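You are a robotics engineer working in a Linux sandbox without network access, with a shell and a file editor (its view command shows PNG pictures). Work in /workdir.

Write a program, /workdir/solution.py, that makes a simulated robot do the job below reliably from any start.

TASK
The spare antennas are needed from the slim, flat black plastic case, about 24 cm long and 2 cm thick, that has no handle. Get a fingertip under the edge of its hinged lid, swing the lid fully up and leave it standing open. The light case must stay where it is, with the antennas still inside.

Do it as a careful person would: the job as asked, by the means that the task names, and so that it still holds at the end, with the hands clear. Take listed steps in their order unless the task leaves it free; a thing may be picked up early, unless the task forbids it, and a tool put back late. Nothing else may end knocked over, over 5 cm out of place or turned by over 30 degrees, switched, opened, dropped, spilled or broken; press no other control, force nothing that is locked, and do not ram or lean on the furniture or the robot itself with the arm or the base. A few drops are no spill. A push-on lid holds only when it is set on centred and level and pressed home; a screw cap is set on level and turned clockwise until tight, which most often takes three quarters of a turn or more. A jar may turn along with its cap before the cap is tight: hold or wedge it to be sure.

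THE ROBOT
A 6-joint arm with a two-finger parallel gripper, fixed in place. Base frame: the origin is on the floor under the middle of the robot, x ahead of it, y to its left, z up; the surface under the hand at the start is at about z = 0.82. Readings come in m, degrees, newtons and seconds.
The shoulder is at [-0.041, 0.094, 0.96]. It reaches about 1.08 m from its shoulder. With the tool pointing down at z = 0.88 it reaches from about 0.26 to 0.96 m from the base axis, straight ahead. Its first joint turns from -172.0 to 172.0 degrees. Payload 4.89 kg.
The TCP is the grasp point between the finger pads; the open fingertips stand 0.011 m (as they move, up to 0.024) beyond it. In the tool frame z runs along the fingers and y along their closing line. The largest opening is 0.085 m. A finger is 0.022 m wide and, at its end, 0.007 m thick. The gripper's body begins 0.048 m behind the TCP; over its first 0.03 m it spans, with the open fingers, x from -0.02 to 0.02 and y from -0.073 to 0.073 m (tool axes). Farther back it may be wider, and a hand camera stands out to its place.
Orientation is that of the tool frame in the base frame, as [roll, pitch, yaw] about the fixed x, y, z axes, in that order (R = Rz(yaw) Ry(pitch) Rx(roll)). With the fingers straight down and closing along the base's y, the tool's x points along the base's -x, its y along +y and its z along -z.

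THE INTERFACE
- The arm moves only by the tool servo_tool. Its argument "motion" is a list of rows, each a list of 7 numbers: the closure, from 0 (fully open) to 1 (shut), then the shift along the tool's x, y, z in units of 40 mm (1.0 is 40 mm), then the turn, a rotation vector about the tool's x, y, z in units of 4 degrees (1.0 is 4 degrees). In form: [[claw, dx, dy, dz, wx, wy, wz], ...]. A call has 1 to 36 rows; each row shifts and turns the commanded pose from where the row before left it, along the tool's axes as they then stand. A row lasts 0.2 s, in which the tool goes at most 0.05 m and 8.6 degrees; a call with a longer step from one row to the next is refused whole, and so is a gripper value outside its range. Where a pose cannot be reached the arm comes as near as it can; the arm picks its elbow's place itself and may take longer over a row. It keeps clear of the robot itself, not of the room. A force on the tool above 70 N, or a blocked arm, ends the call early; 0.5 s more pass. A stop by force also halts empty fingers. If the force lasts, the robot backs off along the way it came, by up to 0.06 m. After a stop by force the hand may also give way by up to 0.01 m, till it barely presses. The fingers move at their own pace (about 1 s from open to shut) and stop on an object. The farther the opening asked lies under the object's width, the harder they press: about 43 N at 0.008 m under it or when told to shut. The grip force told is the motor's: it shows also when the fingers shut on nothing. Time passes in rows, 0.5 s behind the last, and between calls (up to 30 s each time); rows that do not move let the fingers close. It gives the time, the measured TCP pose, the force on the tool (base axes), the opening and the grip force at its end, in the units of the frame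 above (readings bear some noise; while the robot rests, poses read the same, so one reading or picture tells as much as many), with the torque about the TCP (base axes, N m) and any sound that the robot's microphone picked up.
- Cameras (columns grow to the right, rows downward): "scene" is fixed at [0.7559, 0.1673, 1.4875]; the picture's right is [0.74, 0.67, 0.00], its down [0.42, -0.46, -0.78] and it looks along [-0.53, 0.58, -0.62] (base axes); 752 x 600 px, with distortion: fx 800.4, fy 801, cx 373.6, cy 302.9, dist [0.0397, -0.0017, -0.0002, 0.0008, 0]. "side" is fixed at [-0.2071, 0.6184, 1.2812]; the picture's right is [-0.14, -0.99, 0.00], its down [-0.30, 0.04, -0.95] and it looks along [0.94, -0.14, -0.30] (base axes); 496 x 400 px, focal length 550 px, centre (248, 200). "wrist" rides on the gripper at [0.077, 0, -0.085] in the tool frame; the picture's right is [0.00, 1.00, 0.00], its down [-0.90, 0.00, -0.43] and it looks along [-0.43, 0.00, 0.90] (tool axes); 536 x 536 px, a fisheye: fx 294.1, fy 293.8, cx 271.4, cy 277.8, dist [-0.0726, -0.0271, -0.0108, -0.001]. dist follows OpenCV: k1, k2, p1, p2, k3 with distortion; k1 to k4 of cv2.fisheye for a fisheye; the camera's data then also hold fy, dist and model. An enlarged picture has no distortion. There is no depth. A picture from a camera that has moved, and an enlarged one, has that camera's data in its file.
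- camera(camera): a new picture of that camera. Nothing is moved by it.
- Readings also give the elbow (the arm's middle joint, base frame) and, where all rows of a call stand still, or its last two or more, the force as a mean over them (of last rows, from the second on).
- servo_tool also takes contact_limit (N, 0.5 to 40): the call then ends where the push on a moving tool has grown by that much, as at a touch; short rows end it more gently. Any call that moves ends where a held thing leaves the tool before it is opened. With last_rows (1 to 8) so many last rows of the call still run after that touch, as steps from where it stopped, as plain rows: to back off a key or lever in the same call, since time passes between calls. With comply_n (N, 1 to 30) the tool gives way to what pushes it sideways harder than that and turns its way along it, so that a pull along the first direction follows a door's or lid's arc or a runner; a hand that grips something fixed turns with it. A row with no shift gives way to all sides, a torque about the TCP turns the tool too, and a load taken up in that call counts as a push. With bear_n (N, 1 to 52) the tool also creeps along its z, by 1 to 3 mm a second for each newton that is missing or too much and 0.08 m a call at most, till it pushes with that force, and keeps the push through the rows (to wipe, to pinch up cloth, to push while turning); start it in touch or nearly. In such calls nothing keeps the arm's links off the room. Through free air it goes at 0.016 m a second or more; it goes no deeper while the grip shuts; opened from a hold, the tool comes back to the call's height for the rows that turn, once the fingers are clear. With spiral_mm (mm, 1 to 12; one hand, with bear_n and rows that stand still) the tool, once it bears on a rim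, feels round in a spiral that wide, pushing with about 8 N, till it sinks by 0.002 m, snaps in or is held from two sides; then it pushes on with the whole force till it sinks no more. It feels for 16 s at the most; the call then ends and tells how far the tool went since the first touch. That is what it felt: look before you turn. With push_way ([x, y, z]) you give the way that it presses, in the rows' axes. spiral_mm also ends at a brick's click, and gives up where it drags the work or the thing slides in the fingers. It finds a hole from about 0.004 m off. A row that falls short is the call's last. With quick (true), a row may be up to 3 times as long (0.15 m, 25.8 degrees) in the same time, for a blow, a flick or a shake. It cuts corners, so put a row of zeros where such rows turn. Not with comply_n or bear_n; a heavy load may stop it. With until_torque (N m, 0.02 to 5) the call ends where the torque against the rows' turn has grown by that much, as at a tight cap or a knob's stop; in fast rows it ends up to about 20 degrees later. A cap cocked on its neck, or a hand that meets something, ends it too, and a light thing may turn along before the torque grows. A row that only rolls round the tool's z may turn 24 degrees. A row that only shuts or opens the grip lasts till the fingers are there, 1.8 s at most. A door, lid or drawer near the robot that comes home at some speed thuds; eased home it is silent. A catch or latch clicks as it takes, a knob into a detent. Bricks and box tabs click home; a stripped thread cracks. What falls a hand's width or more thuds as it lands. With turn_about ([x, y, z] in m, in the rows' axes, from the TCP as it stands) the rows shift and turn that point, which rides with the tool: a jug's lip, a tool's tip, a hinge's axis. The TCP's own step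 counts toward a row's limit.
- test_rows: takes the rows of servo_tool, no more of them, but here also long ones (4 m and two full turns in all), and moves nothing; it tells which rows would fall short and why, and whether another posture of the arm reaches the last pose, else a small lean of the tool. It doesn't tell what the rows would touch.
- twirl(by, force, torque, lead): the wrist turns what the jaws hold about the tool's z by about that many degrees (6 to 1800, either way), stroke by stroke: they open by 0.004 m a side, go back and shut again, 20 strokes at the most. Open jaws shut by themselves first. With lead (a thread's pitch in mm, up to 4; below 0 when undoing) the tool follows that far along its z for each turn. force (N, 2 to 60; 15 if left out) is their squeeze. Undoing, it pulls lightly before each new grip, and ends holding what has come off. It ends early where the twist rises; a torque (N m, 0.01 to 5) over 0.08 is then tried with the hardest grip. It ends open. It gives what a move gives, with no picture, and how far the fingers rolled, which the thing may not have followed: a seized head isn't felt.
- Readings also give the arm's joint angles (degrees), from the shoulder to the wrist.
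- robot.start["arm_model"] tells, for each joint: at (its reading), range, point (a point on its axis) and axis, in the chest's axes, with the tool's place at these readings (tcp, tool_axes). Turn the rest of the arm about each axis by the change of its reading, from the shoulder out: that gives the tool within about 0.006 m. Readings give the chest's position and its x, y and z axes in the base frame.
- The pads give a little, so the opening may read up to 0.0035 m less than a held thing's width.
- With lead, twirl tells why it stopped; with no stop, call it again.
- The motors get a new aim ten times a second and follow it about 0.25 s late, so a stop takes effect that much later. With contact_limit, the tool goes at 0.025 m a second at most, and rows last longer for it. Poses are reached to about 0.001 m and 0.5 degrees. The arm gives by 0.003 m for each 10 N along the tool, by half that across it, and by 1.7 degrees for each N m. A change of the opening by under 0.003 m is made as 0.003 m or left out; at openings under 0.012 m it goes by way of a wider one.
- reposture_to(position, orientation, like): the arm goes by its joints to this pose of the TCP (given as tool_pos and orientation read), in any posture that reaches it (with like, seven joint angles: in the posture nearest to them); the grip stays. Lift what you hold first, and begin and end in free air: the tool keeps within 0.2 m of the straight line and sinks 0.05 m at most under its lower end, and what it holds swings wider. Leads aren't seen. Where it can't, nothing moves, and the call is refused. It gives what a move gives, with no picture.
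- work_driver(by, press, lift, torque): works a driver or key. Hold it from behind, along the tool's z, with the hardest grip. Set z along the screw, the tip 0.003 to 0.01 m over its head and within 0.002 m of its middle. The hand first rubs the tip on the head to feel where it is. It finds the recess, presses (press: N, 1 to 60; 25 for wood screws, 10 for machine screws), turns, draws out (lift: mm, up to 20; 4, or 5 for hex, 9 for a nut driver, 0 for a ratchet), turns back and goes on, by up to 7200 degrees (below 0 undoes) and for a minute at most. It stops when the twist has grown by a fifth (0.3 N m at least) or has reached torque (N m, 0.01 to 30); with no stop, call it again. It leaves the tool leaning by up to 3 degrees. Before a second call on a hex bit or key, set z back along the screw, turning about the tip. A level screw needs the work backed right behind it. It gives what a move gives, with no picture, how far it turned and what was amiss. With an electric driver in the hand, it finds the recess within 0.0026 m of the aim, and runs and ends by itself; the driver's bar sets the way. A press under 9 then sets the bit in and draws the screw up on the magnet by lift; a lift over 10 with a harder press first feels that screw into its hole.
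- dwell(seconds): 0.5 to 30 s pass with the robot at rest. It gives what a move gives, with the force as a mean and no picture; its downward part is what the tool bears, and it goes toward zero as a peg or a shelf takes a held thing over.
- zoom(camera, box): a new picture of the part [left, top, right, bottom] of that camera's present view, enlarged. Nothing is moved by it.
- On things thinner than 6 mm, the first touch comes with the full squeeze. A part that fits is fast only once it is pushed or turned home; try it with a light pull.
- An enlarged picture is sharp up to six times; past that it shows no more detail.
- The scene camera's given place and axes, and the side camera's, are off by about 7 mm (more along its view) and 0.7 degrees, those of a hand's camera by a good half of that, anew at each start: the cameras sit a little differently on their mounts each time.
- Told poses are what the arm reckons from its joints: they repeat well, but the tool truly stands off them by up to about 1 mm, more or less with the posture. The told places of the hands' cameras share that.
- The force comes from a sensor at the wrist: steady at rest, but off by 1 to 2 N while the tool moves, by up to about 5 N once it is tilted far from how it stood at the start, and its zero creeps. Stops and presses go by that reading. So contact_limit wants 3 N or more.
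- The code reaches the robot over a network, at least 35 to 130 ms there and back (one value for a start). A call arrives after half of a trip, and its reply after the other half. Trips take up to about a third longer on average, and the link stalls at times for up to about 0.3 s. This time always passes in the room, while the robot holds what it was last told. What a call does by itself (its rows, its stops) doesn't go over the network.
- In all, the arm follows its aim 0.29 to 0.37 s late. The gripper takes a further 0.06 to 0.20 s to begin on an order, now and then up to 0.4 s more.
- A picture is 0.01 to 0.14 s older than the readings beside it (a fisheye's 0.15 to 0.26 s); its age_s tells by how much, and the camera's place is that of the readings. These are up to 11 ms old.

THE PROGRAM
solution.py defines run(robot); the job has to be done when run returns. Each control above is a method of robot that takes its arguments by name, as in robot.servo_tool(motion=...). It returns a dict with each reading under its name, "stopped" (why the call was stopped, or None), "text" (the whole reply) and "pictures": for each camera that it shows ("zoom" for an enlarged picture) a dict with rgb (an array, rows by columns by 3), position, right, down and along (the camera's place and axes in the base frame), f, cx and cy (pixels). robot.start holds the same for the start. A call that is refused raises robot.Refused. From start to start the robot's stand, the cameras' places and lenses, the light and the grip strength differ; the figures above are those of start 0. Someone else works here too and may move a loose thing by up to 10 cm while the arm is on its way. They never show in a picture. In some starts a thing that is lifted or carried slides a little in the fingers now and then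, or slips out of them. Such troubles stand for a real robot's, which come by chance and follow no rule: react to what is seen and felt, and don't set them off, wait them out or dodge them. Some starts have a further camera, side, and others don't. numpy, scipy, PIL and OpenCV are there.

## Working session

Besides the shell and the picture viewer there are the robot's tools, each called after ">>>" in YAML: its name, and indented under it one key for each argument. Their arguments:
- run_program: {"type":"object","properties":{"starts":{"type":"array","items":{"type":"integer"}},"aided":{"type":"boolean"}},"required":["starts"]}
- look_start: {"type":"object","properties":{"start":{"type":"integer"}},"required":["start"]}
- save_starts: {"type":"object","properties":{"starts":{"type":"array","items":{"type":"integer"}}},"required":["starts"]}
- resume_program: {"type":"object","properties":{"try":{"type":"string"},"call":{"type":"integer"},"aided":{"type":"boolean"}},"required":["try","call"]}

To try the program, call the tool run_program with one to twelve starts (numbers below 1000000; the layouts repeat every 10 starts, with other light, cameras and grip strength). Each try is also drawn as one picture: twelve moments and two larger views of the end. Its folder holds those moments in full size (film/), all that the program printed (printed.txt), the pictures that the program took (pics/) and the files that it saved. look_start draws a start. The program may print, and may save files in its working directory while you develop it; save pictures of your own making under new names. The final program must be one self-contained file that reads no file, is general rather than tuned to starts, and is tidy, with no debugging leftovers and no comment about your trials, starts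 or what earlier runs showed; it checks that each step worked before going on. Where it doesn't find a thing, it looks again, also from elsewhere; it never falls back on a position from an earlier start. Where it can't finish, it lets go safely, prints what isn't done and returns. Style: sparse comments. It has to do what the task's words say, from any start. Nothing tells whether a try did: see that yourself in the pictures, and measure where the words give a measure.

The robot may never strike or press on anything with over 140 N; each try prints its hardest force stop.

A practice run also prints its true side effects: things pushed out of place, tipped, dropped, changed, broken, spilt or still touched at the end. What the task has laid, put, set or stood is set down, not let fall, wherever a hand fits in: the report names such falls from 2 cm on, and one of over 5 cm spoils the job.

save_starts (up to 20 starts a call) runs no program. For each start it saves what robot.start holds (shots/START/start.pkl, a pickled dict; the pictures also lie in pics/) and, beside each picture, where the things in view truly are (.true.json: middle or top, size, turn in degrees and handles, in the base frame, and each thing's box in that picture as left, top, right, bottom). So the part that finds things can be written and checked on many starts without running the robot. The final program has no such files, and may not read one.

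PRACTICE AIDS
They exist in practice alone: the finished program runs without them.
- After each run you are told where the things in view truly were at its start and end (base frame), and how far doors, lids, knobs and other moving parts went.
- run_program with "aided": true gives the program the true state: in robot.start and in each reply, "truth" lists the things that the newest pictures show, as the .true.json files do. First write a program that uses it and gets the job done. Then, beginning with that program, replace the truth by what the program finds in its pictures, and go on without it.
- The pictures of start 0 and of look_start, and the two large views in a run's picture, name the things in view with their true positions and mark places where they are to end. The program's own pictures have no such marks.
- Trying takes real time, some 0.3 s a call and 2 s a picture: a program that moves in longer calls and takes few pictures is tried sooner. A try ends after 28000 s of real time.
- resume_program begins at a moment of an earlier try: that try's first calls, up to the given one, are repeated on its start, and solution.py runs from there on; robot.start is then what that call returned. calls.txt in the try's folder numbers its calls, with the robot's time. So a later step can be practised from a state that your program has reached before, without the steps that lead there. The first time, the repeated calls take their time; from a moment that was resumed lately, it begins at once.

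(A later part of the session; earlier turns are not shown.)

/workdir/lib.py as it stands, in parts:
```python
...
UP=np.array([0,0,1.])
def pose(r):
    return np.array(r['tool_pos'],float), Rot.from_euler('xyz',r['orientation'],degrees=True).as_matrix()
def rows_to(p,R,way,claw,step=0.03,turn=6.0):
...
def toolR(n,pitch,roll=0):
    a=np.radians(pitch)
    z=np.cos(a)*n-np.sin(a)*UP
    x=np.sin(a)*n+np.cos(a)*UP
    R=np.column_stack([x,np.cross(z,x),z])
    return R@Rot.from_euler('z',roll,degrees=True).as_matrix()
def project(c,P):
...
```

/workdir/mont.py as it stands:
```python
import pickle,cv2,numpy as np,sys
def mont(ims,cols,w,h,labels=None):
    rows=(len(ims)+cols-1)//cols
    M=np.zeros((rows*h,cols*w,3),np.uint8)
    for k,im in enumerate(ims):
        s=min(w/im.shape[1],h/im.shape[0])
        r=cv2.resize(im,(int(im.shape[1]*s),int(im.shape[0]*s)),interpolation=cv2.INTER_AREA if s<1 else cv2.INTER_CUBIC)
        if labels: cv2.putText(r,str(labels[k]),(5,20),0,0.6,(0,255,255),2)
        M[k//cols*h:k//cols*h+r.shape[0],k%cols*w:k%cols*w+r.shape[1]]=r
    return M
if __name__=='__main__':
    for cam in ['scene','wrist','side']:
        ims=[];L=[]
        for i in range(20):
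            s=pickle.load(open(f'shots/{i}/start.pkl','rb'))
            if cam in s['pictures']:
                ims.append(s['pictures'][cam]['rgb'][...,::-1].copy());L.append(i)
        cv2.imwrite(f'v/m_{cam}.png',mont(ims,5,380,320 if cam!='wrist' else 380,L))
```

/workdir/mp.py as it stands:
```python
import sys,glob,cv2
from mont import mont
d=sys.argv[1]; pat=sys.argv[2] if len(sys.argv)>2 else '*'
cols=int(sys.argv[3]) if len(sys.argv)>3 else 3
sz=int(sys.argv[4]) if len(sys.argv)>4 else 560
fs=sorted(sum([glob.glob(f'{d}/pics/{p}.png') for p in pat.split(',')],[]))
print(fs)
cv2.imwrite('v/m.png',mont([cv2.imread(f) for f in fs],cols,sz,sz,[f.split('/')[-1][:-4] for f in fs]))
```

>>> run_program:
  starts: [0]
  aided: true

```text
start 0: the program ran to its end; ended at 42 s after 33 calls; force stops 0; side effects: none; picture: runs/003_start0/film.png
truly, at the start (base frame, m): antenna case lid middle [0.506, 0.647, 0.895], turned to -0.0 degrees (shut 0.0, open 95.0); inverter test button middle [-0.021, 0.403, 0.995], slid to -0.0 (shut 0.0, open 0.004); inverter middle [-0.035, 0.488, 0.905], turned 45.0 degrees; antenna case middle [0.506, 0.648, 0.883], turned 49.0 degrees; dust blower power switch middle [0.437, 0.088, 0.958], turned to -0.0 degrees (shut 0.0, open 50.0); dust blower middle [0.426, 0.181, 0.924], turned -143.0 degrees
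truly, at the end (base frame, m): antenna case lid middle [0.508, 0.649, 0.895], turned to -0.0 degrees (shut 0.0, open 95.0); antenna case middle [0.508, 0.65, 0.883], turned 49.0 degrees; inverter plug middle [0.186, 0.85, 0.95], turned -45.0 degrees; inverter cord middle [0.124, 0.741, 0.839]
truly, parts that move: antenna case lid turns from 0 (shut) to 95 (open) degrees: -0 at the start, -0 to 0.6 on the way, -0 at the end; inverter test button slides from 0 (shut) to 4 (open) mm: -0 at the start, -0 to -0 on the way, -0 at the end; dust blower power switch turns from 0 (shut) to 50 (open) degrees: -0 at the start, -0 to -0 on the way, -0 at the end
78.9, 86.3, -93.9] 0.0364 t 5.6
go [0.47   0.6054 0.9322] err [-0.1  0.3 -0.4] 0.42 F [0.7, 0.4, 1.0] T [-0.11, 0.15, -0.03] None [44.1, 30.3, 0.0, 108.1, 183.2, 86.3, -93.2] 0.0364 t 6.9
   lid -0.0 [0.523, 0.666, 0.895]   case [0.506, 0.648, 0.883] 49.0 0
go [0.4845 0.6205 0.9118] err [ 0.5 -0.6  0.4] 0.17 F [-0.4, 0.3, 0.7] T [-0.1, 0.03, -0.09] None [44.3, 34.5, 0.0, 104.9, 184.1, 86.9, -93.3] 0.0364 t 9.1
   lid -0.0 [0.523, 0.666, 0.895]   case [0.506, 0.648, 0.883] 49.0 0
go [0.4836 0.6209 0.9203] err [-0.5 -0.3 -0.6] 0.37 F [0.2, 0.3, -0.3] T [-0.08, 0.05, -0.08] None [44.4, 33.7, 0.0, 104.9, 183.8, 86.9, -93.3] 0.0364 t 11.5
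5 [0.0, 0.7, -0.3]
   lid 0.6 [0.524, 0.667, 0.895]   case [0.507, 0.648, 0.884] 49.0 2
go [0.485  0.6224 0.9319] err [-0.1 -0.   0.1] 0.46 F [-0.5, -0.7, -0.6] T [0.04, 0.0, -0.07] None [44.3, 32.6, 0.0, 104.1, 181.3, 86.5, -93.7] 0.0364 t 14.8
15 [-0.3, -0.1, -0.6]
   lid 0.6 [0.526, 0.67, 0.894]   case [0.509, 0.65, 0.888] 49.0 11
go [0.4891 0.6274 0.9475] err [0.1 0.5 0.4] 0.42 F [-0.3, 0.6, 0.1] T [-0.07, -0.03, -0.16] None [44.3, 31.6, 0.0, 102.5, 178.9, 86.5, -93.0] 0.0364 t 19.1
30 [0.1, 0.2, 0.0]
   lid -0.0 [0.525, 0.669, 0.895]   case [0.508, 0.65, 0.883] 49.0 0
go [0.4978 0.6363 0.9635] err [ 0.2 -0.5 -0.1] 0.37 F [-0.2, -0.4, 0.7] T [-0.02, 0.02, -0.05] None [44.5, 31.6, 0.0, 99.9, 176.6, 87.0, -93.2] 0.0364 t 23.3
50 [0.1, -0.4, 0.5]
   lid -0.0 [0.525, 0.669, 0.895]   case [0.508, 0.65, 0.883] 49.0 0
go [0.5079 0.6489 0.973 ] err [ 0.   0.3 -0.3] 0.25 F [0.5, 0.1, 0.4] T [-0.06, 0.08, -0.05] None [44.7, 32.3, 0.0, 96.3, 173.4, 87.1, -93.1] 0.0364 t 27.6
70 [0.2, -0.4, -0.1]
   lid -0.0 [0.525, 0.669, 0.895]   case [0.508, 0.65, 0.883] 49.0 0
go [0.5163 0.6591 0.9769] err [-0.4  0.4  0.2] 0.25 F [-0.2, 0.5, 1.3] T [-0.14, 0.05, -0.08] None [44.8, 33.5, 0.0, 93.6, 171.8, 87.2, -93.0] 0.0364 t 30.9
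85 [-0.4, 0.3, 1.6]
   lid -0.0 [0.525, 0.669, 0.895]   case [0.508, 0.65, 0.883] 49.0 0
go [0.5228 0.6646 0.977 ] err [ 0.1 -1.1  0.1] 0.64 F [-0.2, -0.3, 0.2] T [0.02, -0.01, -0.05] None [44.5, 34.4, 0.0, 92.4, 172.0, 86.3, -93.2] 0.0364 t 34.1
95 [-0.3, -0.3, 0.4]
   lid -0.0 [0.525, 0.669, 0.895]   case [0.508, 0.65, 0.883] 49.0 0
go [0.4945 0.6345 1.0193] err [-0.4  0.8 -0. ] 0.14 F [0.7, 0.0, 0.2] T [-0.02, 0.1, 0.0] None [44.6, 26.5, 0.0, 97.8, 169.1, 87.0, -93.1] 0.0364 t 37.6
   lid -0.0 [0.525, 0.669, 0.895]   case [0.508, 0.65, 0.883] 49.0 0
   lid -0.0 [0.525, 0.669, 0.895]   case [0.508, 0.65, 0.883] 49.0 0
```

```bash
cd /workdir; python3 mp.py runs/003_start0 '00*zoom*,01*zoom,0*wrist' 3 620; head -5 runs/003_start0/printed.txt | cut -c1-300
```

```text
['runs/003_start0/pics/000_wrist.png', 'runs/003_start0/pics/004_zoom.png', 'runs/003_start0/pics/006_zoom.png', 'runs/003_start0/pics/007_wrist.png', 'runs/003_start0/pics/011_zoom.png', 'runs/003_start0/pics/014_zoom.png', 'runs/003_start0/pics/018_zoom.png', 'runs/003_start0/pics/033_wrist.png', 'runs/003_start0/pics/039_wrist.png']
go [0.431  0.5617 0.9918] err [-0.5  1.   0.4] 0.25 F [0.2, 0.0, 0.0] T [0.01, 0.03, -0.02] None [43.7, 18.1, 0.0, 115.8, 178.9, 86.3, -93.9] 0.0364 t 5.6
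go [0.47   0.6054 0.9322] err [-0.1  0.3 -0.4] 0.42 F [0.7, 0.4, 1.0] T [-0.11, 0.15, -0.03] None [44.1, 30.3, 0.0, 108.1, 183.2, 86.3, -93.2] 0.0364 t 6.9
   lid -0.0 [0.523, 0.666, 0.895]   case [0.506, 0.648, 0.883] 49.0 0
go [0.4845 0.6205 0.9118] err [ 0.5 -0.6  0.4] 0.17 F [-0.4, 0.3, 0.7] T [-0.1, 0.03, -0.09] None [44.3, 34.5, 0.0, 104.9, 184.1, 86.9, -93.3] 0.0364 t 9.1
   lid -0.0 [0.523, 0.666, 0.895]   case [0.506, 0.648, 0.883] 49.0 0
```

View /workdir/v/m.png

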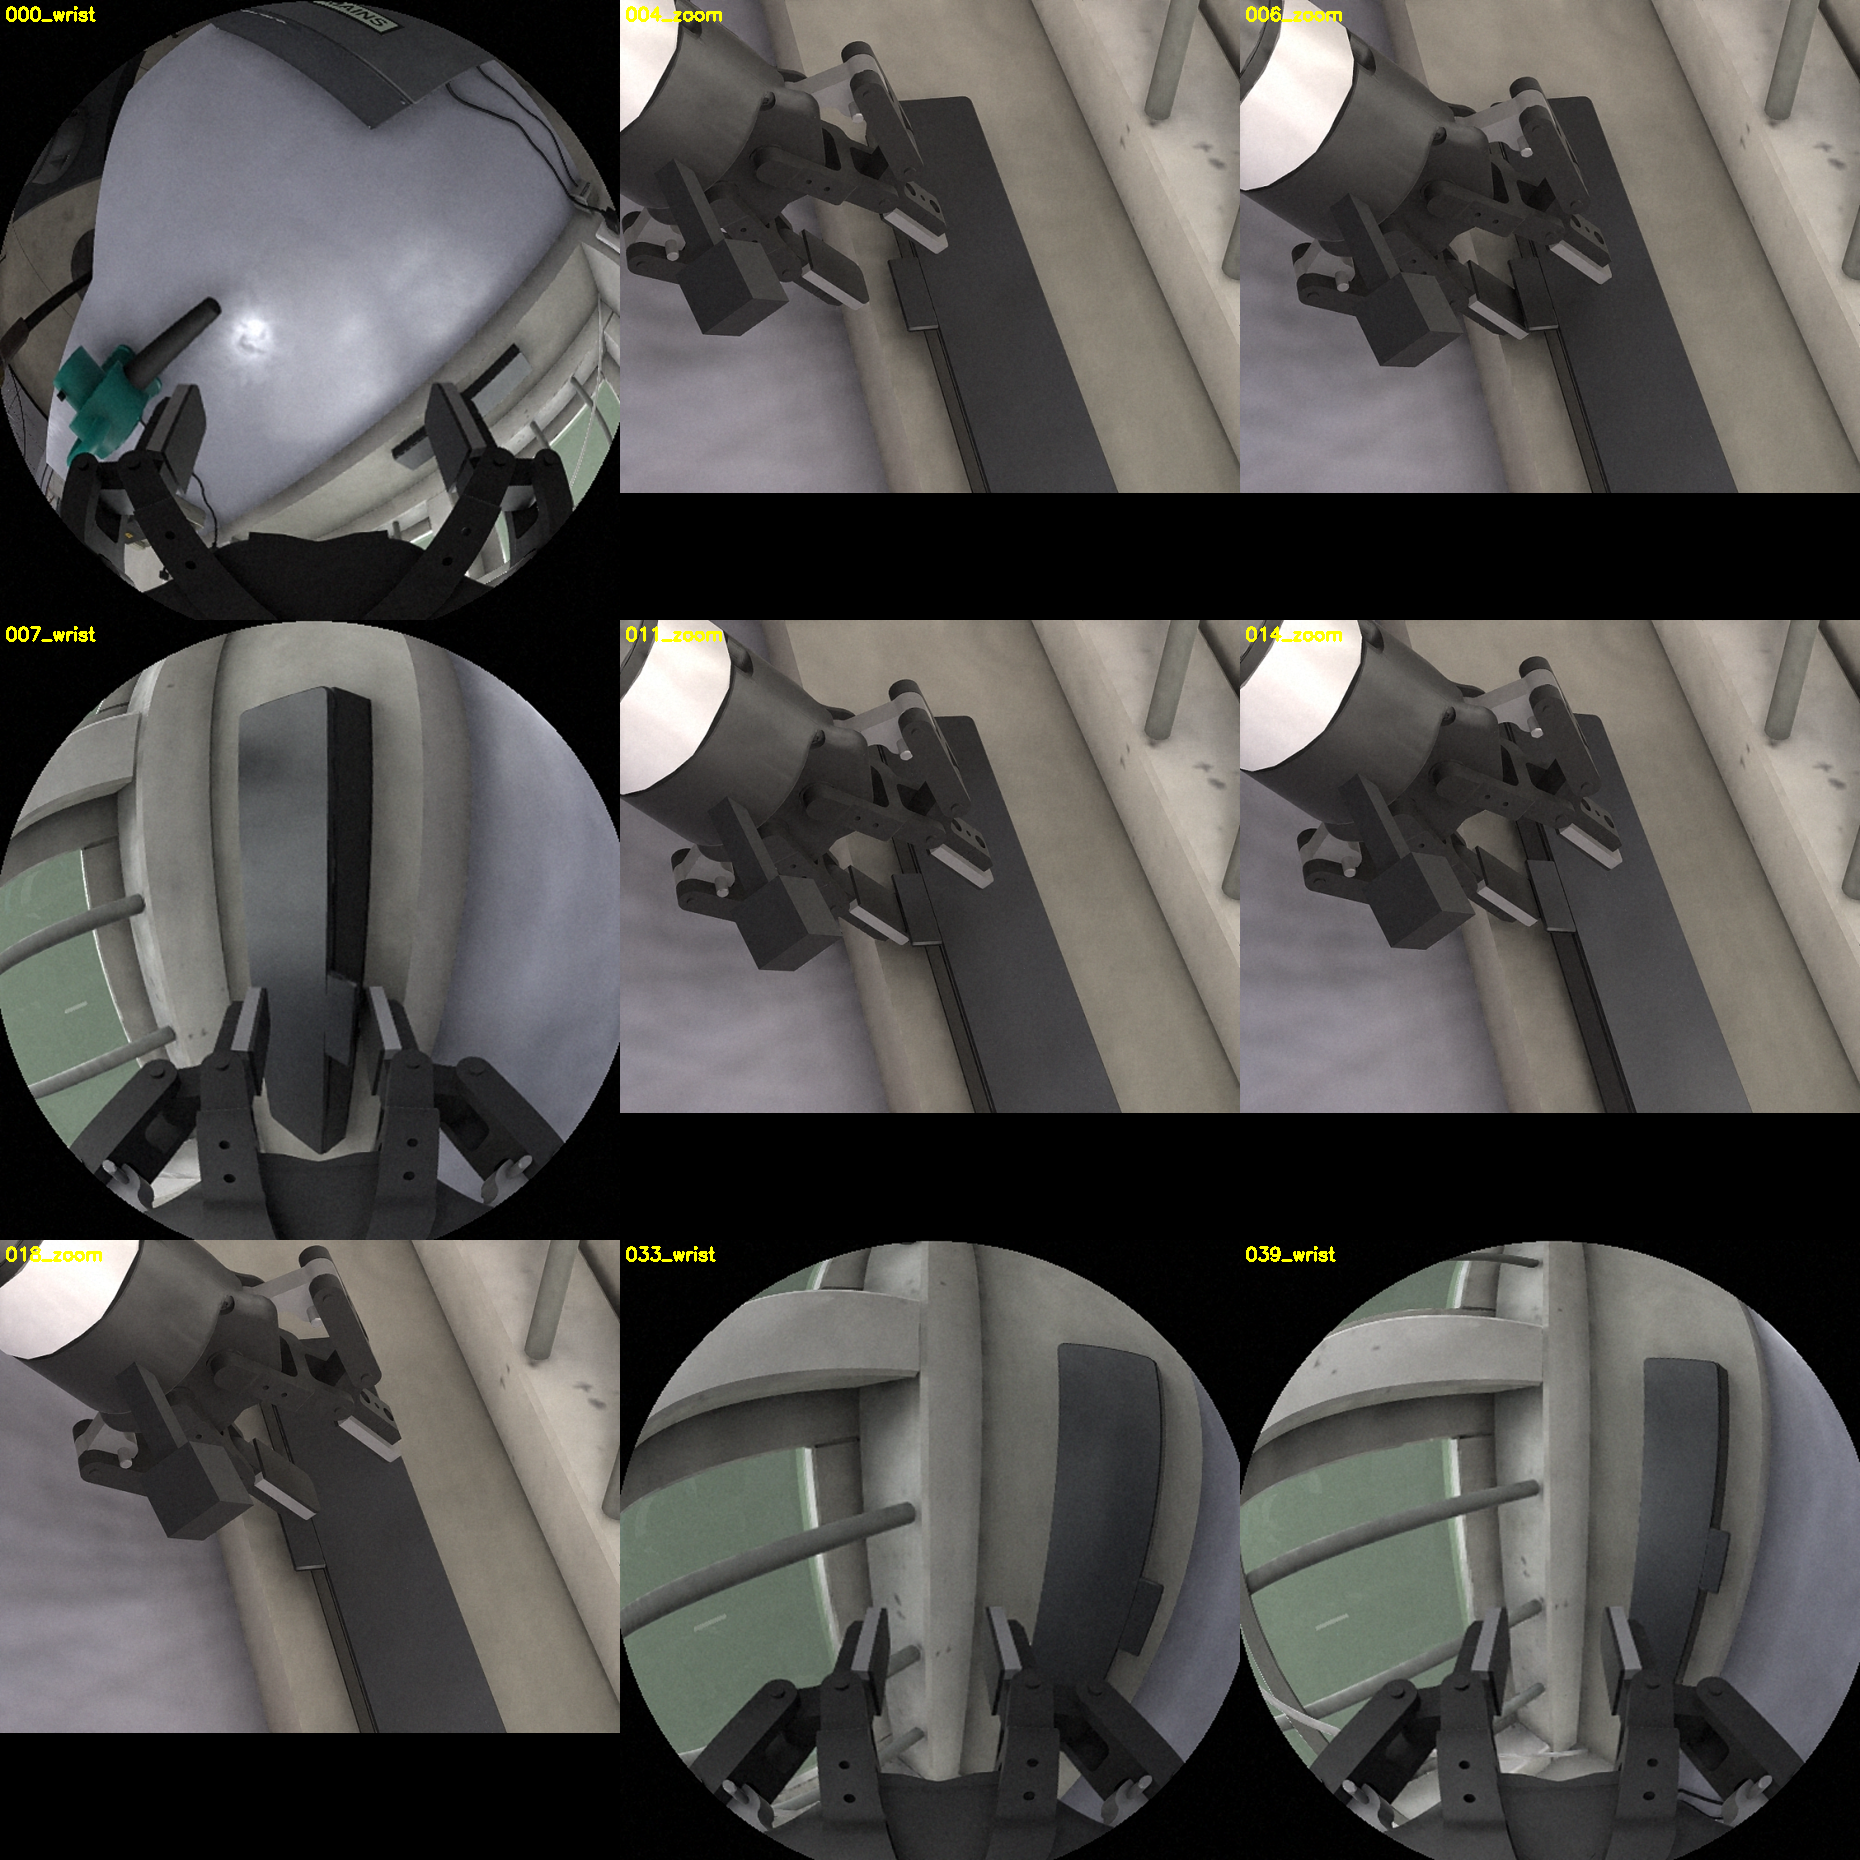

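```bash
cd /workdir; cat > common.py <<'E'
def zoom_at(robot,name,cam,P,half):
    u,v=project(cam,P)[0]
    h,w=cam['rgb'].shape[:2]
    a=half*w/h
    u=np.clip(u,a,w-a);v=np.clip(v,half,h-half)
    return robot.zoom(camera=name,box=[int(u-a),int(v-half),int(u+a),int(v+half)])
N=np.array([np.cos(np.radians(49)),np.sin(np.radians(49)),0]); L=np.cross(UP,N)
def tr(r,H=None):
    o=''
    for t in r.get('truth',[]):
        if t['name']=='antenna case lid':
            d=np.array(t['pivot'])-H
            o+=f" lid {t['now']} piv n{d@N*1000:.0f} l{d@L*1000:.0f} z{d[2]*1000:.0f}"
        if t['name']=='antenna case': o+=f" yaw {t['yaw']} tilt {t['tilt']}"
    snd=[l for l in r['text'].split('\n') if 'sound' in l or 'hear' in l]
    return o+' '+' '.join(snd)
def nz(f):
    f=np.array(f); return np.round([f@N,f@L,f[2]],2)
def tipz(g): return 0.011+np.sqrt(0.05715**2-(g/2-0.0053)**2)-0.0434
class Arm:
    def __init__(s,robot):
        s.robot=robot; s.r=robot.start; s.claw=0.0
    def go(s,way,claw=None,step=0.03,turn=6.0,**kw):
        if claw is not None: s.claw=claw
        p,R=pose(s.r)
        rows=rows_to(p,R,way,s.claw,step,turn)
        for i in range(0,len(rows),36):
            s.r=s.robot.servo_tool(motion=rows[i:i+36],**kw)
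            if s.r['stopped']: print('stopped',s.r['stopped']);break
        return s.r
E
cat > exp3.py <<'E'
def run(robot):
    s=robot.start
    lid=[t for t in s['truth'] if t['name']=='antenna case lid'][0]
    c=np.array(lid['centre']); n=N
    H=np.array(lid['pivot'])
    A=Arm(robot)
    phi=33; g=0.03
    S=toolR(n,phi,90); z=S[:,2]; y=S[:,1]
    tip=np.array([0,g/2,tipz(g)])
    p0=H-0.063*n-0.0015*UP+0.011*z-S@tip
    A.go([(p0-0.05*n+0.08*UP,S)],claw=1-g/0.085)
    A.go([(p0-0.03*z-0.003*UP,S)])
    A.go([(p0-0.003*UP,S)],step=0.005,contact_limit=3)
    robot.camera(camera='scene')
    def meas(tag):
        r=robot.dwell(seconds=4); A.r=r
        print(tag,nz(pose(r)[0]-p0)*1000 if 0 else np.round(np.array([N,L,UP])@(pose(r)[0]-p0)*1000,1),'F',nz(r['wrist_force']),'T',nz(r['ft_torque']),r['finger_gap'],tr(r,H))
    meas('free'); meas('free')
    for dz in [0,1,2,3,4,6,8]:
        A.go([(p0+dz*0.001*UP-dz*0.0003*n,S)],step=0.001); meas(dz)
    for dz in [4,2,0,-3]:
        A.go([(p0+dz*0.001*UP-dz*0.0003*n,S)],step=0.001); meas(dz)
    zoom_at(robot,'wrist',robot.camera(camera='wrist')['pictures']['wrist'],H-0.06*n,60)
E
cat lib.py common.py exp3.py > solution.py
```

```text
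(no output)
```

>>> run_program:
  starts: [0,1,2]
  aided: true

```text
start 0: the program ran to its end; ended at 85 s after 30 calls; force stops 0; side effects: none; picture: runs/004_start0/film.png
truly, at the start (base frame, m): antenna case lid middle [0.506, 0.647, 0.895], turned to -0.0 degrees (shut 0.0, open 95.0); inverter test button middle [-0.021, 0.403, 0.995], slid to -0.0 (shut 0.0, open 0.004); inverter middle [-0.035, 0.488, 0.905], turned 45.0 degrees; antenna case middle [0.506, 0.648, 0.883], turned 49.0 degrees; dust blower power switch middle [0.437, 0.088, 0.958], turned to -0.0 degrees (shut 0.0, open 50.0); dust blower middle [0.426, 0.181, 0.924], turned -143.0 degrees
truly, at the end (base frame, m): antenna case lid middle [0.507, 0.647, 0.899], turned to 9.9 degrees (shut 0.0, open 95.0); antenna case middle [0.508, 0.648, 0.883], turned 49.0 degrees; video antenna middle [0.55, 0.612, 0.883], turned 139.0 degrees; video antenna middle [0.466, 0.684, 0.883], turned 139.0 degrees; inverter plug middle [0.186, 0.85, 0.95], turned -45.0 degrees; inverter cord middle [0.124, 0.741, 0.839]; inverter output lead middle [0.063, 0.758, 0.826]
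truly, parts that move: antenna case lid turns from 0 (shut) to 95 (open) degrees: -0 at the start, -0 to 9.9 on the way, 9.9 at the end; inverter test button slides from 0 (shut) to 4 (open) mm: -0 at the start, -0 to -0 on the way, -0 at the end; dust blower power switch turns from 0 (shut) to 50 (open) degrees: -0 at the start, -0 to -0 on the way, -0 at the end
free [ 0.1 -0.7 -3.8] F [-0.29  0.94  0.9 ] T [-0.08  0.09 -0.16] 0.0304  lid -0.0 piv n0 l0 z0 yaw 49.0 tilt 0 
free [ 0.1 -0.7 -3.8] F [-0.05  0.36  0.9 ] T [-0.04  0.11 -0.1 ] 0.0304  lid -0.0 piv n0 l0 z0 yaw 49.0 tilt 0 
0 [0.5 0.4 0.2] F [ 0.47 -0.39 -0.1 ] T [ 0.02  0.12 -0.03] 0.0304  lid 0.3 piv n0 l0 z0 yaw 49.0 tilt 0 
1 [-0.9  0.5  1.1] F [ 1.05 -0.14  0.3 ] T [-0.    0.25 -0.07] 0.0304  lid 0.5 piv n1 l1 z0 yaw 49.0 tilt 0 
2 [-0.  -0.7  2. ] F [0.03 0.42 0.2 ] T [-0.03  0.14 -0.13] 0.0304  lid 0.8 piv n1 l-0 z0 yaw 49.0 tilt 0 
3 [-0.8  0.5  3. ] F [-0.16 -0.27  0.5 ] T [ 0.04  0.13 -0.02] 0.0304  lid 1.4 piv n1 l-0 z0 yaw 49.0 tilt 0 
4 [-1.1 -0.6  3.9] F [ 0.49 -0.11  0.6 ] T [ 0.02  0.11 -0.07] 0.0304  lid 9.9 piv n1 l-0 z0 yaw 49.0 tilt 0 
6 [-2.  -0.2  5.8] F [0.23 0.2  0.4 ] T [-0.01  0.07 -0.08] 0.0304  lid 9.9 piv n1 l-0 z0 yaw 49.0 tilt 0 
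8 [-2.   0.5  8.8] F [0.29 0.12 0.1 ] T [ 0.    0.03 -0.09] 0.0304  lid 9.9 piv n1 l-0 z0 yaw 49.0 tilt 0 
4 [-0.9 -0.4  3.4] F [-0.56  0.04  0.8 ] T [-0.02  0.06 -0.04] 0.0304  lid 9.9 piv n1 l-0 z0 yaw 49.0 tilt 0 
2 [-1.2  0.3  2.1] F [-0.08 -0.07  1.1 ] T [ 0.01  0.14 -0.05] 0.0304  lid 9.9 piv n1 l-0 z0 yaw 49.0 tilt 0 
0 [-0.2 -0.   0.5] F [-0.14  0.01  1.4 ] T [ 0.01  0.16 -0.08] 0.0304  lid 9.9 piv n1 l-0 z0 yaw 49.0 tilt 0 
-3 [ 0.8  0.4 -3. ] F [ 0.24 -0.58  1.6 ] T [0.06 0.21 0.02] 0.0304  lid 9.9 piv n1 l-0 z0 yaw 49.0 tilt 0

start 1: the program ran to its end; ended at 82 s after 30 calls; force stops 0; side effects: none; picture: runs/004_start1/film.png
truly, at the start (base frame, m): antenna case lid middle [0.435, 0.717, 0.895], turned to -0.0 degrees (shut 0.0, open 95.0); dust blower power switch middle [0.366, 0.159, 0.958], turned to -0.0 degrees (shut 0.0, open 50.0); dust blower middle [0.356, 0.252, 0.924], turned -143.0 degrees; inverter test button middle [-0.092, 0.474, 0.995], slid to -0.0 (shut 0.0, open 0.004)
truly, at the end (base frame, m): antenna case lid middle [0.435, 0.718, 0.899], turned to 9.6 degrees (shut 0.0, open 95.0); antenna case middle [0.436, 0.718, 0.883], turned 49.0 degrees; video antenna middle [0.477, 0.682, 0.883], turned 139.0 degrees; video antenna middle [0.394, 0.754, 0.883], turned 139.0 degrees; inverter plug middle [0.115, 0.921, 0.95], turned -45.0 degrees; inverter cord middle [0.053, 0.812, 0.839]; inverter output lead middle [-0.008, 0.829, 0.826]
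truly, parts that move: antenna case lid turns from 0 (shut) to 95 (open) degrees: -0 at the start, -0 to 9.6 on the way, 9.6 at the end; dust blower power switch turns from 0 (shut) to 50 (open) degrees: -0 at the start, -0 to -0 on the way, -0 at the end; inverter test button slides from 0 (shut) to 4 (open) mm: -0 at the start, -0 to -0 on the way, -0 at the end
free [-0.2  0.1 -3.3] F [-4.38  1.23 -1.3 ] T [-0.03 -0.59 -0.22] 0.0305  lid -0.0 piv n0 l0 z0 yaw 49.0 tilt 0 
free [-0.2  0.1 -3.3] F [-4.17  1.14 -1.1 ] T [-0.02 -0.56 -0.2 ] 0.0305  lid -0.0 piv n0 l0 z0 yaw 49.0 tilt 0 
0 [0.1 0.1 0.2] F [-3.5   0.67 -1.2 ] T [ 0.03 -0.51 -0.16] 0.0305  lid -0.0 piv n0 l0 z0 yaw 49.0 tilt 0 
1 [-0.4  0.2  1. ] F [-4.29  1.43 -1.9 ] T [-0.06 -0.59 -0.25] 0.0305  lid 0.2 piv n0 l0 z0 yaw 49.0 tilt 0 
2 [-0.   0.1  1.6] F [-3.87  1.4  -1.7 ] T [-0.04 -0.5  -0.24] 0.0305  lid 0.8 piv n0 l0 z0 yaw 49.0 tilt 0 
3 [-1.2 -0.9  3.7] F [-3.89  1.12 -1.7 ] T [ 0.   -0.6  -0.21] 0.0305  lid 9.6 piv n0 l0 z0 yaw 49.0 tilt 0 
4 [-1.5  0.1  3.9] F [-4.05  0.85 -1.2 ] T [ 0.02 -0.55 -0.17] 0.0305  lid 9.6 piv n0 l0 z0 yaw 49.0 tilt 0 
6 [-1.2  0.1  5.8] F [-4.15  0.5  -1.2 ] T [ 0.04 -0.56 -0.14] 0.0305  lid 9.6 piv n0 l0 z0 yaw 49.0 tilt 0 
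8 [-2.1  0.2  7.9] F [-4.19  0.86 -1.5 ] T [-0.01 -0.62 -0.19] 0.0305  lid 9.6 piv n0 l0 z0 yaw 49.0 tilt 0 
4 [-2.4  0.4  4.8] F [-4.06  0.71 -1.1 ] T [ 0.02 -0.55 -0.17] 0.0305  lid 9.6 piv n0 l0 z0 yaw 49.0 tilt 0 
2 [-0.3  0.4  2.3] F [-3.78  0.69 -0.9 ] T [ 0.03 -0.49 -0.15] 0.0305  lid 9.6 piv n0 l0 z0 yaw 49.0 tilt 0 
0 [-0.4 -0.6 -0.5] F [-3.62  0.96 -0.8 ] T [ 0.03 -0.46 -0.17] 0.0305  lid 9.6 piv n0 l0 z0 yaw 49.0 tilt 0 
-3 [ 0.7  0.5 -2.8] F [-3.71  0.61 -0.8 ] T [ 0.03 -0.49 -0.15] 0.0305  lid 9.6 piv n0 l0 z0 yaw 49.0 tilt 0

start 2: the program ran to its end; ended at 84 s after 30 calls; force stops 0; side effects: none; picture: runs/004_start2/film.png
truly, at the start (base frame, m): antenna case lid middle [0.47, 0.682, 0.895], turned to -0.0 degrees (shut 0.0, open 95.0); dust blower power switch middle [0.401, 0.124, 0.958], turned to -0.0 degrees (shut 0.0, open 50.0); dust blower middle [0.391, 0.216, 0.924], turned -143.0 degrees; dust blower cord middle [0.723, 0.218, 0.832]
truly, at the end (base frame, m): antenna case lid middle [0.47, 0.683, 0.899], turned to 9.6 degrees (shut 0.0, open 95.0); antenna case middle [0.471, 0.684, 0.883], turned 49.0 degrees; video antenna middle [0.512, 0.647, 0.883], turned 139.0 degrees; video antenna middle [0.429, 0.72, 0.883], turned 139.0 degrees
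truly, parts that move: antenna case lid turns from 0 (shut) to 95 (open) degrees: -0 at the start, -0 to 9.6 on the way, 9.6 at the end; dust blower power switch turns from 0 (shut) to 50 (open) degrees: -0 at the start, -0 to -0 on the way, -0 at the end
free [ 0.6  0.2 -2.9] F [-3.14 -0.35 -0.5 ] T [ 0.02 -0.25  0.14] 0.0304  lid -0.0 piv n0 l0 z0 yaw 49.0 tilt 0 
free [ 0.6  0.2 -2.9] F [-3.01 -0.5  -0.8 ] T [ 0.04 -0.27  0.15] 0.0304  lid -0.0 piv n0 l0 z0 yaw 49.0 tilt 0 
0 [0.5 0.1 0.1] F [-2.44 -0.4  -1.3 ] T [ 0.03 -0.25  0.14] 0.0304  lid 0.1 piv n0 l0 z0 yaw 49.0 tilt 0 
1 [-0.3 -0.1  0.9] F [-3.21 -0.27 -1.4 ] T [ 0.02 -0.28  0.11] 0.0304  lid 0.3 piv n0 l0 z0 yaw 49.0 tilt 0 
2 [-0.5 -0.3  1.5] F [-2.9   0.13 -1.8 ] T [-0.01 -0.3   0.07] 0.0304  lid 0.9 piv n0 l0 z0 yaw 49.0 tilt 0 
3 [-0.6  0.7  3.8] F [-2.69  0.05 -0.9 ] T [ 0.   -0.26  0.09] 0.0304  lid 9.6 piv n0 l0 z0 yaw 49.0 tilt 0 
4 [-1.3 -0.3  3.7] F [-2.81  0.34 -1.1 ] T [-0.02 -0.28  0.06] 0.0304  lid 9.6 piv n0 l0 z0 yaw 49.0 tilt 0 
6 [-1.9  0.4  5.6] F [-2.8  -0.44 -1.5 ] T [ 0.04 -0.35  0.14] 0.0304  lid 9.6 piv n0 l0 z0 yaw 49.0 tilt 0 
8 [-2.4 -0.3  8.4] F [-2.83  0.06 -1.5 ] T [-0.   -0.33  0.09] 0.0304  lid 9.6 piv n0 l0 z0 yaw 49.0 tilt 0 
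4 [-1.5 -0.3  4.6] F [-2.67  0.33 -0.6 ] T [-0.02 -0.23  0.05] 0.0304  lid 9.6 piv n0 l0 z0 yaw 49.0 tilt 0 
2 [-0.6  0.5  1.7] F [-2.48 -0.04 -0.9 ] T [ 0.01 -0.26  0.11] 0.0304  lid 9.6 piv n0 l0 z0 yaw 49.0 tilt 0 
0 [0.5 0.6 0.1] F [-2.93 -0.29 -0.6 ] T [ 0.03 -0.24  0.12] 0.0304  lid 9.6 piv n0 l0 z0 yaw 49.0 tilt 0 
-3 [ 0.7 -0.4 -2.8] F [-3.07 -0.28 -0.6 ] T [ 0.02 -0.25  0.13] 0.0304  lid 9.6 piv n0 l0 z0 yaw 49.0 tilt 0
```

```bash
cd /workdir; cat > exp4.py <<'E'
def lidof(r): return [t for t in r['truth'] if t['name']=='antenna case lid'][0]
def run(robot):
    s=robot.start
    H0=np.array(lidof(s)['pivot']); n=N
    A=Arm(robot); r=s; g=0.034
    for k,phi in enumerate([56,50,44,38,32]):
        H=np.array(lidof(r)['pivot'])
        S=toolR(n,phi,90); z=S[:,2]
        tip=np.array([0,g/2,tipz(g)])
        p0=H-0.063*n-0.0015*UP+0.011*z-S@tip
        if k==0:
            A.go([(p0-0.05*n+0.08*UP,S)],claw=1-g/0.085)
            r=robot.camera(camera='wrist'); 
            H=np.array(lidof(r)['pivot']);p0=H-0.063*n-0.0015*UP+0.011*z-S@tip
        A.go([(p0-0.025*z-0.002*UP,S)],step=0.015)
        A.go([(p0-0.002*UP,S)],step=0.005)
        r=A.go([(p0+0.008*UP-0.0024*n,S)],step=0.001)
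        print(phi,tr(r,H0),end=' |')
        if lidof(r)['now']>4: break
        r=A.go([(p0-0.002*UP,S),(p0-0.025*z-0.002*UP,S)],step=0.003)
E
cat lib.py common.py exp4.py > solution.py
```

```text
(no output)
```

>>> run_program:
  starts: [0,1,2,3,4,5,6,7]
  aided: true

```text
start 0: the program ran to its end; ended at 40 s after 17 calls; force stops 0; side effects: none; picture: runs/005_start0/film.png
truly, at the start (base frame, m): antenna case lid middle [0.506, 0.647, 0.895], turned to -0.0 degrees (shut 0.0, open 95.0); inverter test button middle [-0.021, 0.403, 0.995], slid to -0.0 (shut 0.0, open 0.004); inverter middle [-0.035, 0.488, 0.905], turned 45.0 degrees; antenna case middle [0.506, 0.648, 0.883], turned 49.0 degrees; dust blower power switch middle [0.437, 0.088, 0.958], turned to -0.0 degrees (shut 0.0, open 50.0); dust blower middle [0.426, 0.181, 0.924], turned -143.0 degrees
truly, at the end (base frame, m): antenna case lid middle [0.513, 0.655, 0.899], turned to 8.5 degrees (shut 0.0, open 95.0); antenna case middle [0.514, 0.655, 0.883], turned 49.0 degrees; video antenna middle [0.557, 0.622, 0.883], turned 140.0 degrees; video antenna middle [0.473, 0.693, 0.883], turned 139.0 degrees; inverter plug middle [0.186, 0.85, 0.95], turned -45.0 degrees; inverter cord middle [0.124, 0.741, 0.839]
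truly, parts that move: antenna case lid turns from 0 (shut) to 95 (open) degrees: -0 at the start, -0 to 8.5 on the way, 8.5 at the end; inverter test button slides from 0 (shut) to 4 (open) mm: -0 at the start, -0 to -0 on the way, -0 at the end; dust blower power switch turns from 0 (shut) to 50 (open) degrees: -0 at the start, -0 to -0 on the way, -0 at the end
56  lid -0.0 piv n3 l-0 z0 yaw 49.0 tilt 0  |50  lid 0.5 piv n6 l0 z0 yaw 49.0 tilt 1  |44  lid 0.6 piv n8 l-1 z0 yaw 49.0 tilt 3  |38  lid 8.5 piv n11 l-0 z0 yaw 49.0 tilt 0  |

start 1: the program ran to its end; ended at 39 s after 17 calls; force stops 0; side effects: none; picture: runs/005_start1/film.png
truly, at the start (base frame, m): antenna case lid middle [0.435, 0.717, 0.895], turned to -0.0 degrees (shut 0.0, open 95.0); dust blower power switch middle [0.366, 0.159, 0.958], turned to -0.0 degrees (shut 0.0, open 50.0); dust blower middle [0.356, 0.252, 0.924], turned -143.0 degrees; inverter test button middle [-0.092, 0.474, 0.995], slid to -0.0 (shut 0.0, open 0.004)
truly, at the end (base frame, m): antenna case lid middle [0.44, 0.724, 0.899], turned to 9.4 degrees (shut 0.0, open 95.0); antenna case middle [0.441, 0.725, 0.883], turned 49.0 degrees; video antenna middle [0.483, 0.689, 0.883], turned 139.0 degrees; video antenna middle [0.399, 0.761, 0.883], turned 139.0 degrees; inverter plug middle [0.115, 0.921, 0.95], turned -45.0 degrees; inverter cord middle [0.053, 0.812, 0.839]
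truly, parts that move: antenna case lid turns from 0 (shut) to 95 (open) degrees: -0 at the start, -0 to 9.4 on the way, 9.4 at the end; dust blower power switch turns from 0 (shut) to 50 (open) degrees: -0 at the start, -0 to -0 on the way, -0 at the end; inverter test button slides from 0 (shut) to 4 (open) mm: -0 at the start, -0 to -0 on the way, -0 at the end
56  lid -0.0 piv n3 l-0 z0 yaw 49.0 tilt 0  |50  lid -0.0 piv n6 l-0 z0 yaw 49.0 tilt 0  |44  lid 0.5 piv n8 l0 z0 yaw 49.0 tilt 2  |38  lid 9.4 piv n9 l1 z0 yaw 49.0 tilt 0  |

start 2: the program ran to its end; ended at 31 s after 13 calls; force stops 0; side effects: none; picture: runs/005_start2/film.png
truly, at the start (base frame, m): antenna case lid middle [0.47, 0.682, 0.895], turned to -0.0 degrees (shut 0.0, open 95.0); dust blower power switch middle [0.401, 0.124, 0.958], turned to -0.0 degrees (shut 0.0, open 50.0); dust blower middle [0.391, 0.216, 0.924], turned -143.0 degrees; dust blower cord middle [0.723, 0.218, 0.832]
truly, at the end (base frame, m): antenna case lid middle [0.473, 0.687, 0.899], turned to 10.1 degrees (shut 0.0, open 95.0); antenna case middle [0.474, 0.687, 0.883], turned 49.0 degrees; video antenna middle [0.516, 0.651, 0.883], turned 139.0 degrees; video antenna middle [0.433, 0.724, 0.883], turned 139.0 degrees
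truly, parts that move: antenna case lid turns from 0 (shut) to 95 (open) degrees: -0 at the start, -0 to 10.1 on the way, 10.1 at the end; dust blower power switch turns from 0 (shut) to 50 (open) degrees: -0 at the start, -0 to -0 on the way, -0 at the end
56  lid -0.0 piv n2 l-1 z0 yaw 49.0 tilt 0  |50  lid 0.5 piv n4 l-0 z0 yaw 49.0 tilt 2  |44  lid 10.1 piv n6 l-0 z0 yaw 49.0 tilt 0  |

start 3: the program ran to its end; ended at 41 s after 17 calls; force stops 0; side effects: none; picture: runs/005_start3/film.png
truly, at the start (base frame, m): antenna case lid middle [0.506, 0.647, 0.895], turned to -0.0 degrees (shut 0.0, open 95.0); dust blower power switch middle [0.437, 0.088, 0.958], turned to -0.0 degrees (shut 0.0, open 50.0); dust blower middle [0.426, 0.181, 0.924], turned -143.0 degrees; antenna case middle [0.506, 0.648, 0.883], turned 49.0 degrees; inverter test button middle [-0.021, 0.403, 0.995], slid to -0.0 (shut 0.0, open 0.004)
truly, at the end (base frame, m): antenna case lid middle [0.511, 0.653, 0.901], turned to 12.6 degrees (shut 0.0, open 95.0); antenna case middle [0.511, 0.654, 0.883], turned 49.0 degrees; video antenna middle [0.553, 0.617, 0.883], turned 139.0 degrees; video antenna middle [0.47, 0.69, 0.883], turned 139.0 degrees; inverter plug middle [0.186, 0.85, 0.95], turned -45.0 degrees; inverter cord middle [0.124, 0.741, 0.839]
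truly, parts that move: antenna case lid turns from 0 (shut) to 95 (open) degrees: -0 at the start, -0 to 12.6 on the way, 12.6 at the end; dust blower power switch turns from 0 (shut) to 50 (open) degrees: -0 at the start, -0 to -0 on the way, -0 at the end; inverter test button slides from 0 (shut) to 4 (open) mm: -0 at the start, -0 to -0 on the way, -0 at the end
56  lid 0.0 piv n2 l1 z0 yaw 49.0 tilt 0  |50  lid 0.5 piv n4 l1 z0 yaw 49.0 tilt 2  |44  lid 0.6 piv n6 l0 z0 yaw 49.0 tilt 2  |38  lid 12.6 piv n7 l1 z0 yaw 49.0 tilt 0  |

start 4: the program ran to its end; ended at 41 s after 17 calls; force stops 0; side effects: none; picture: runs/005_start4/film.png
truly, at the start (base frame, m): antenna case lid middle [0.435, 0.717, 0.895], turned to -0.0 degrees (shut 0.0, open 95.0); dust blower power switch middle [0.366, 0.159, 0.958], turned to -0.0 degrees (shut 0.0, open 50.0); dust blower middle [0.356, 0.252, 0.924], turned -143.0 degrees; dust blower cord middle [0.687, 0.254, 0.832]
truly, at the end (base frame, m): antenna case lid middle [0.441, 0.724, 0.899], turned to 9.2 degrees (shut 0.0, open 95.0); antenna case middle [0.442, 0.725, 0.883], turned 49.0 degrees; video antenna middle [0.485, 0.691, 0.883], turned 139.0 degrees; video antenna middle [0.401, 0.762, 0.883], turned 139.0 degrees; inverter plug middle [0.115, 0.921, 0.95], turned -45.0 degrees
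truly, parts that move: antenna case lid turns from 0 (shut) to 95 (open) degrees: -0 at the start, -0 to 9.2 on the way, 9.2 at the end; dust blower power switch turns from 0 (shut) to 50 (open) degrees: -0 at the start, -0 to -0 on the way, -0 at the end
56  lid -0.0 piv n3 l-0 z0 yaw 49.0 tilt 0  |50  lid 0.5 piv n4 l-0 z0 yaw 49.0 tilt 2  |44  lid 0.8 piv n6 l0 z0 yaw 49.0 tilt 1  |38  lid 9.2 piv n9 l0 z0 yaw 49.0 tilt 0  |

start 5: the program ran to its end; ended at 50 s after 21 calls; force stops 0; side effects: none; picture: runs/005_start5/film.png
truly, at the start (base frame, m): antenna case lid middle [0.47, 0.682, 0.895], turned to -0.0 degrees (shut 0.0, open 95.0); inverter test button middle [-0.057, 0.438, 0.995], slid to -0.0 (shut 0.0, open 0.004); inverter middle [-0.071, 0.523, 0.905], turned 45.0 degrees; antenna case middle [0.471, 0.683, 0.883], turned 49.0 degrees; inverter plug middle [0.15, 0.885, 0.95], turned -45.0 degrees; inverter cord middle [0.088, 0.777, 0.839]
truly, at the end (base frame, m): antenna case lid middle [0.479, 0.692, 0.9], turned to 10.6 degrees (shut 0.0, open 95.0); antenna case middle [0.479, 0.692, 0.883], turned 49.0 degrees; video antenna middle [0.521, 0.656, 0.883], turned 139.0 degrees; video antenna middle [0.437, 0.728, 0.883], turned 139.0 degrees; inverter plug middle [0.15, 0.885, 0.95], turned -45.0 degrees; inverter cord middle [0.088, 0.777, 0.839]
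truly, parts that move: antenna case lid turns from 0 (shut) to 95 (open) degrees: -0 at the start, -0 to 10.6 on the way, 10.6 at the end; inverter test button slides from 0 (shut) to 4 (open) mm: -0 at the start, -0 to -0 on the way, -0 at the end
56  lid -0.0 piv n4 l0 z0 yaw 49.0 tilt 0  |50  lid 0.0 piv n7 l-0 z0 yaw 49.0 tilt 0  |44  lid 0.6 piv n9 l0 z0 yaw 49.0 tilt 2  |38  lid 0.6 piv n11 l-1 z0 yaw 49.0 tilt 3  |32  lid 10.6 piv n12 l-0 z0 yaw 49.0 tilt 0  |

start 6: the program ran to its end; ended at 40 s after 17 calls; force stops 0; side effects: none; picture: runs/005_start6/film.png
truly, at the start (base frame, m): antenna case lid middle [0.506, 0.647, 0.895], turned to -0.0 degrees (shut 0.0, open 95.0); antenna case middle [0.506, 0.648, 0.883], turned 49.0 degrees; dust blower power switch middle [0.437, 0.088, 0.958], turned to -0.0 degrees (shut 0.0, open 50.0); dust blower middle [0.426, 0.181, 0.924], turned -143.0 degrees
truly, at the end (base frame, m): antenna case lid middle [0.512, 0.655, 0.898], turned to 7.9 degrees (shut 0.0, open 95.0); antenna case middle [0.512, 0.656, 0.883], turned 49.0 degrees; video antenna middle [0.554, 0.62, 0.883], turned 139.0 degrees; video antenna middle [0.471, 0.692, 0.883], turned 139.0 degrees; inverter plug middle [0.186, 0.85, 0.95], turned -45.0 degrees; inverter cord middle [0.124, 0.741, 0.839]
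truly, parts that move: antenna case lid turns from 0 (shut) to 95 (open) degrees: -0 at the start, -0 to 7.9 on the way, 7.9 at the end; dust blower power switch turns from 0 (shut) to 50 (open) degrees: -0 at the start, -0 to -0 on the way, -0 at the end
56  lid -0.0 piv n4 l1 z0 yaw 49.0 tilt 0  |50  lid 0.5 piv n6 l0 z0 yaw 49.0 tilt 2  |44  lid 0.7 piv n9 l0 z0 yaw 49.0 tilt 4  |38  lid 7.9 piv n11 l1 z0 yaw 49.0 tilt 0  |

start 7: the program ran to its end; ended at 40 s after 17 calls; force stops 0; side effects: none; picture: runs/005_start7/film.png
truly, at the start (base frame, m): antenna case lid middle [0.435, 0.717, 0.895], turned to -0.0 degrees (shut 0.0, open 95.0); inverter test button middle [-0.092, 0.474, 0.995], slid to -0.0 (shut 0.0, open 0.004); inverter middle [-0.106, 0.559, 0.905], turned 45.0 degrees; inverter cord middle [0.053, 0.812, 0.839]
truly, at the end (base frame, m): antenna case lid middle [0.44, 0.725, 0.899], turned to 10.1 degrees (shut 0.0, open 95.0); antenna case middle [0.441, 0.726, 0.883], turned 49.0 degrees; video antenna middle [0.485, 0.692, 0.883], turned 140.0 degrees; video antenna middle [0.401, 0.764, 0.883], turned 139.0 degrees; inverter plug middle [0.115, 0.921, 0.95], turned -45.0 degrees; inverter cord middle [0.053, 0.812, 0.839]
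truly, parts that move: antenna case lid turns from 0 (shut) to 95 (open) degrees: -0 at the start, -0 to 10.1 on the way, 10.1 at the end; inverter test button slides from 0 (shut) to 4 (open) mm: -0 at the start, -0 to -0 on the way, -0 at the end
56  lid -0.0 piv n2 l1 z0 yaw 49.0 tilt 0  |50  lid 0.0 piv n5 l0 z0 yaw 49.0 tilt 0  |44  lid 0.5 piv n7 l1 z0 yaw 49.0 tilt 2  |38  lid 10.1 piv n9 l1 z0 yaw 49.0 tilt 0  |
```

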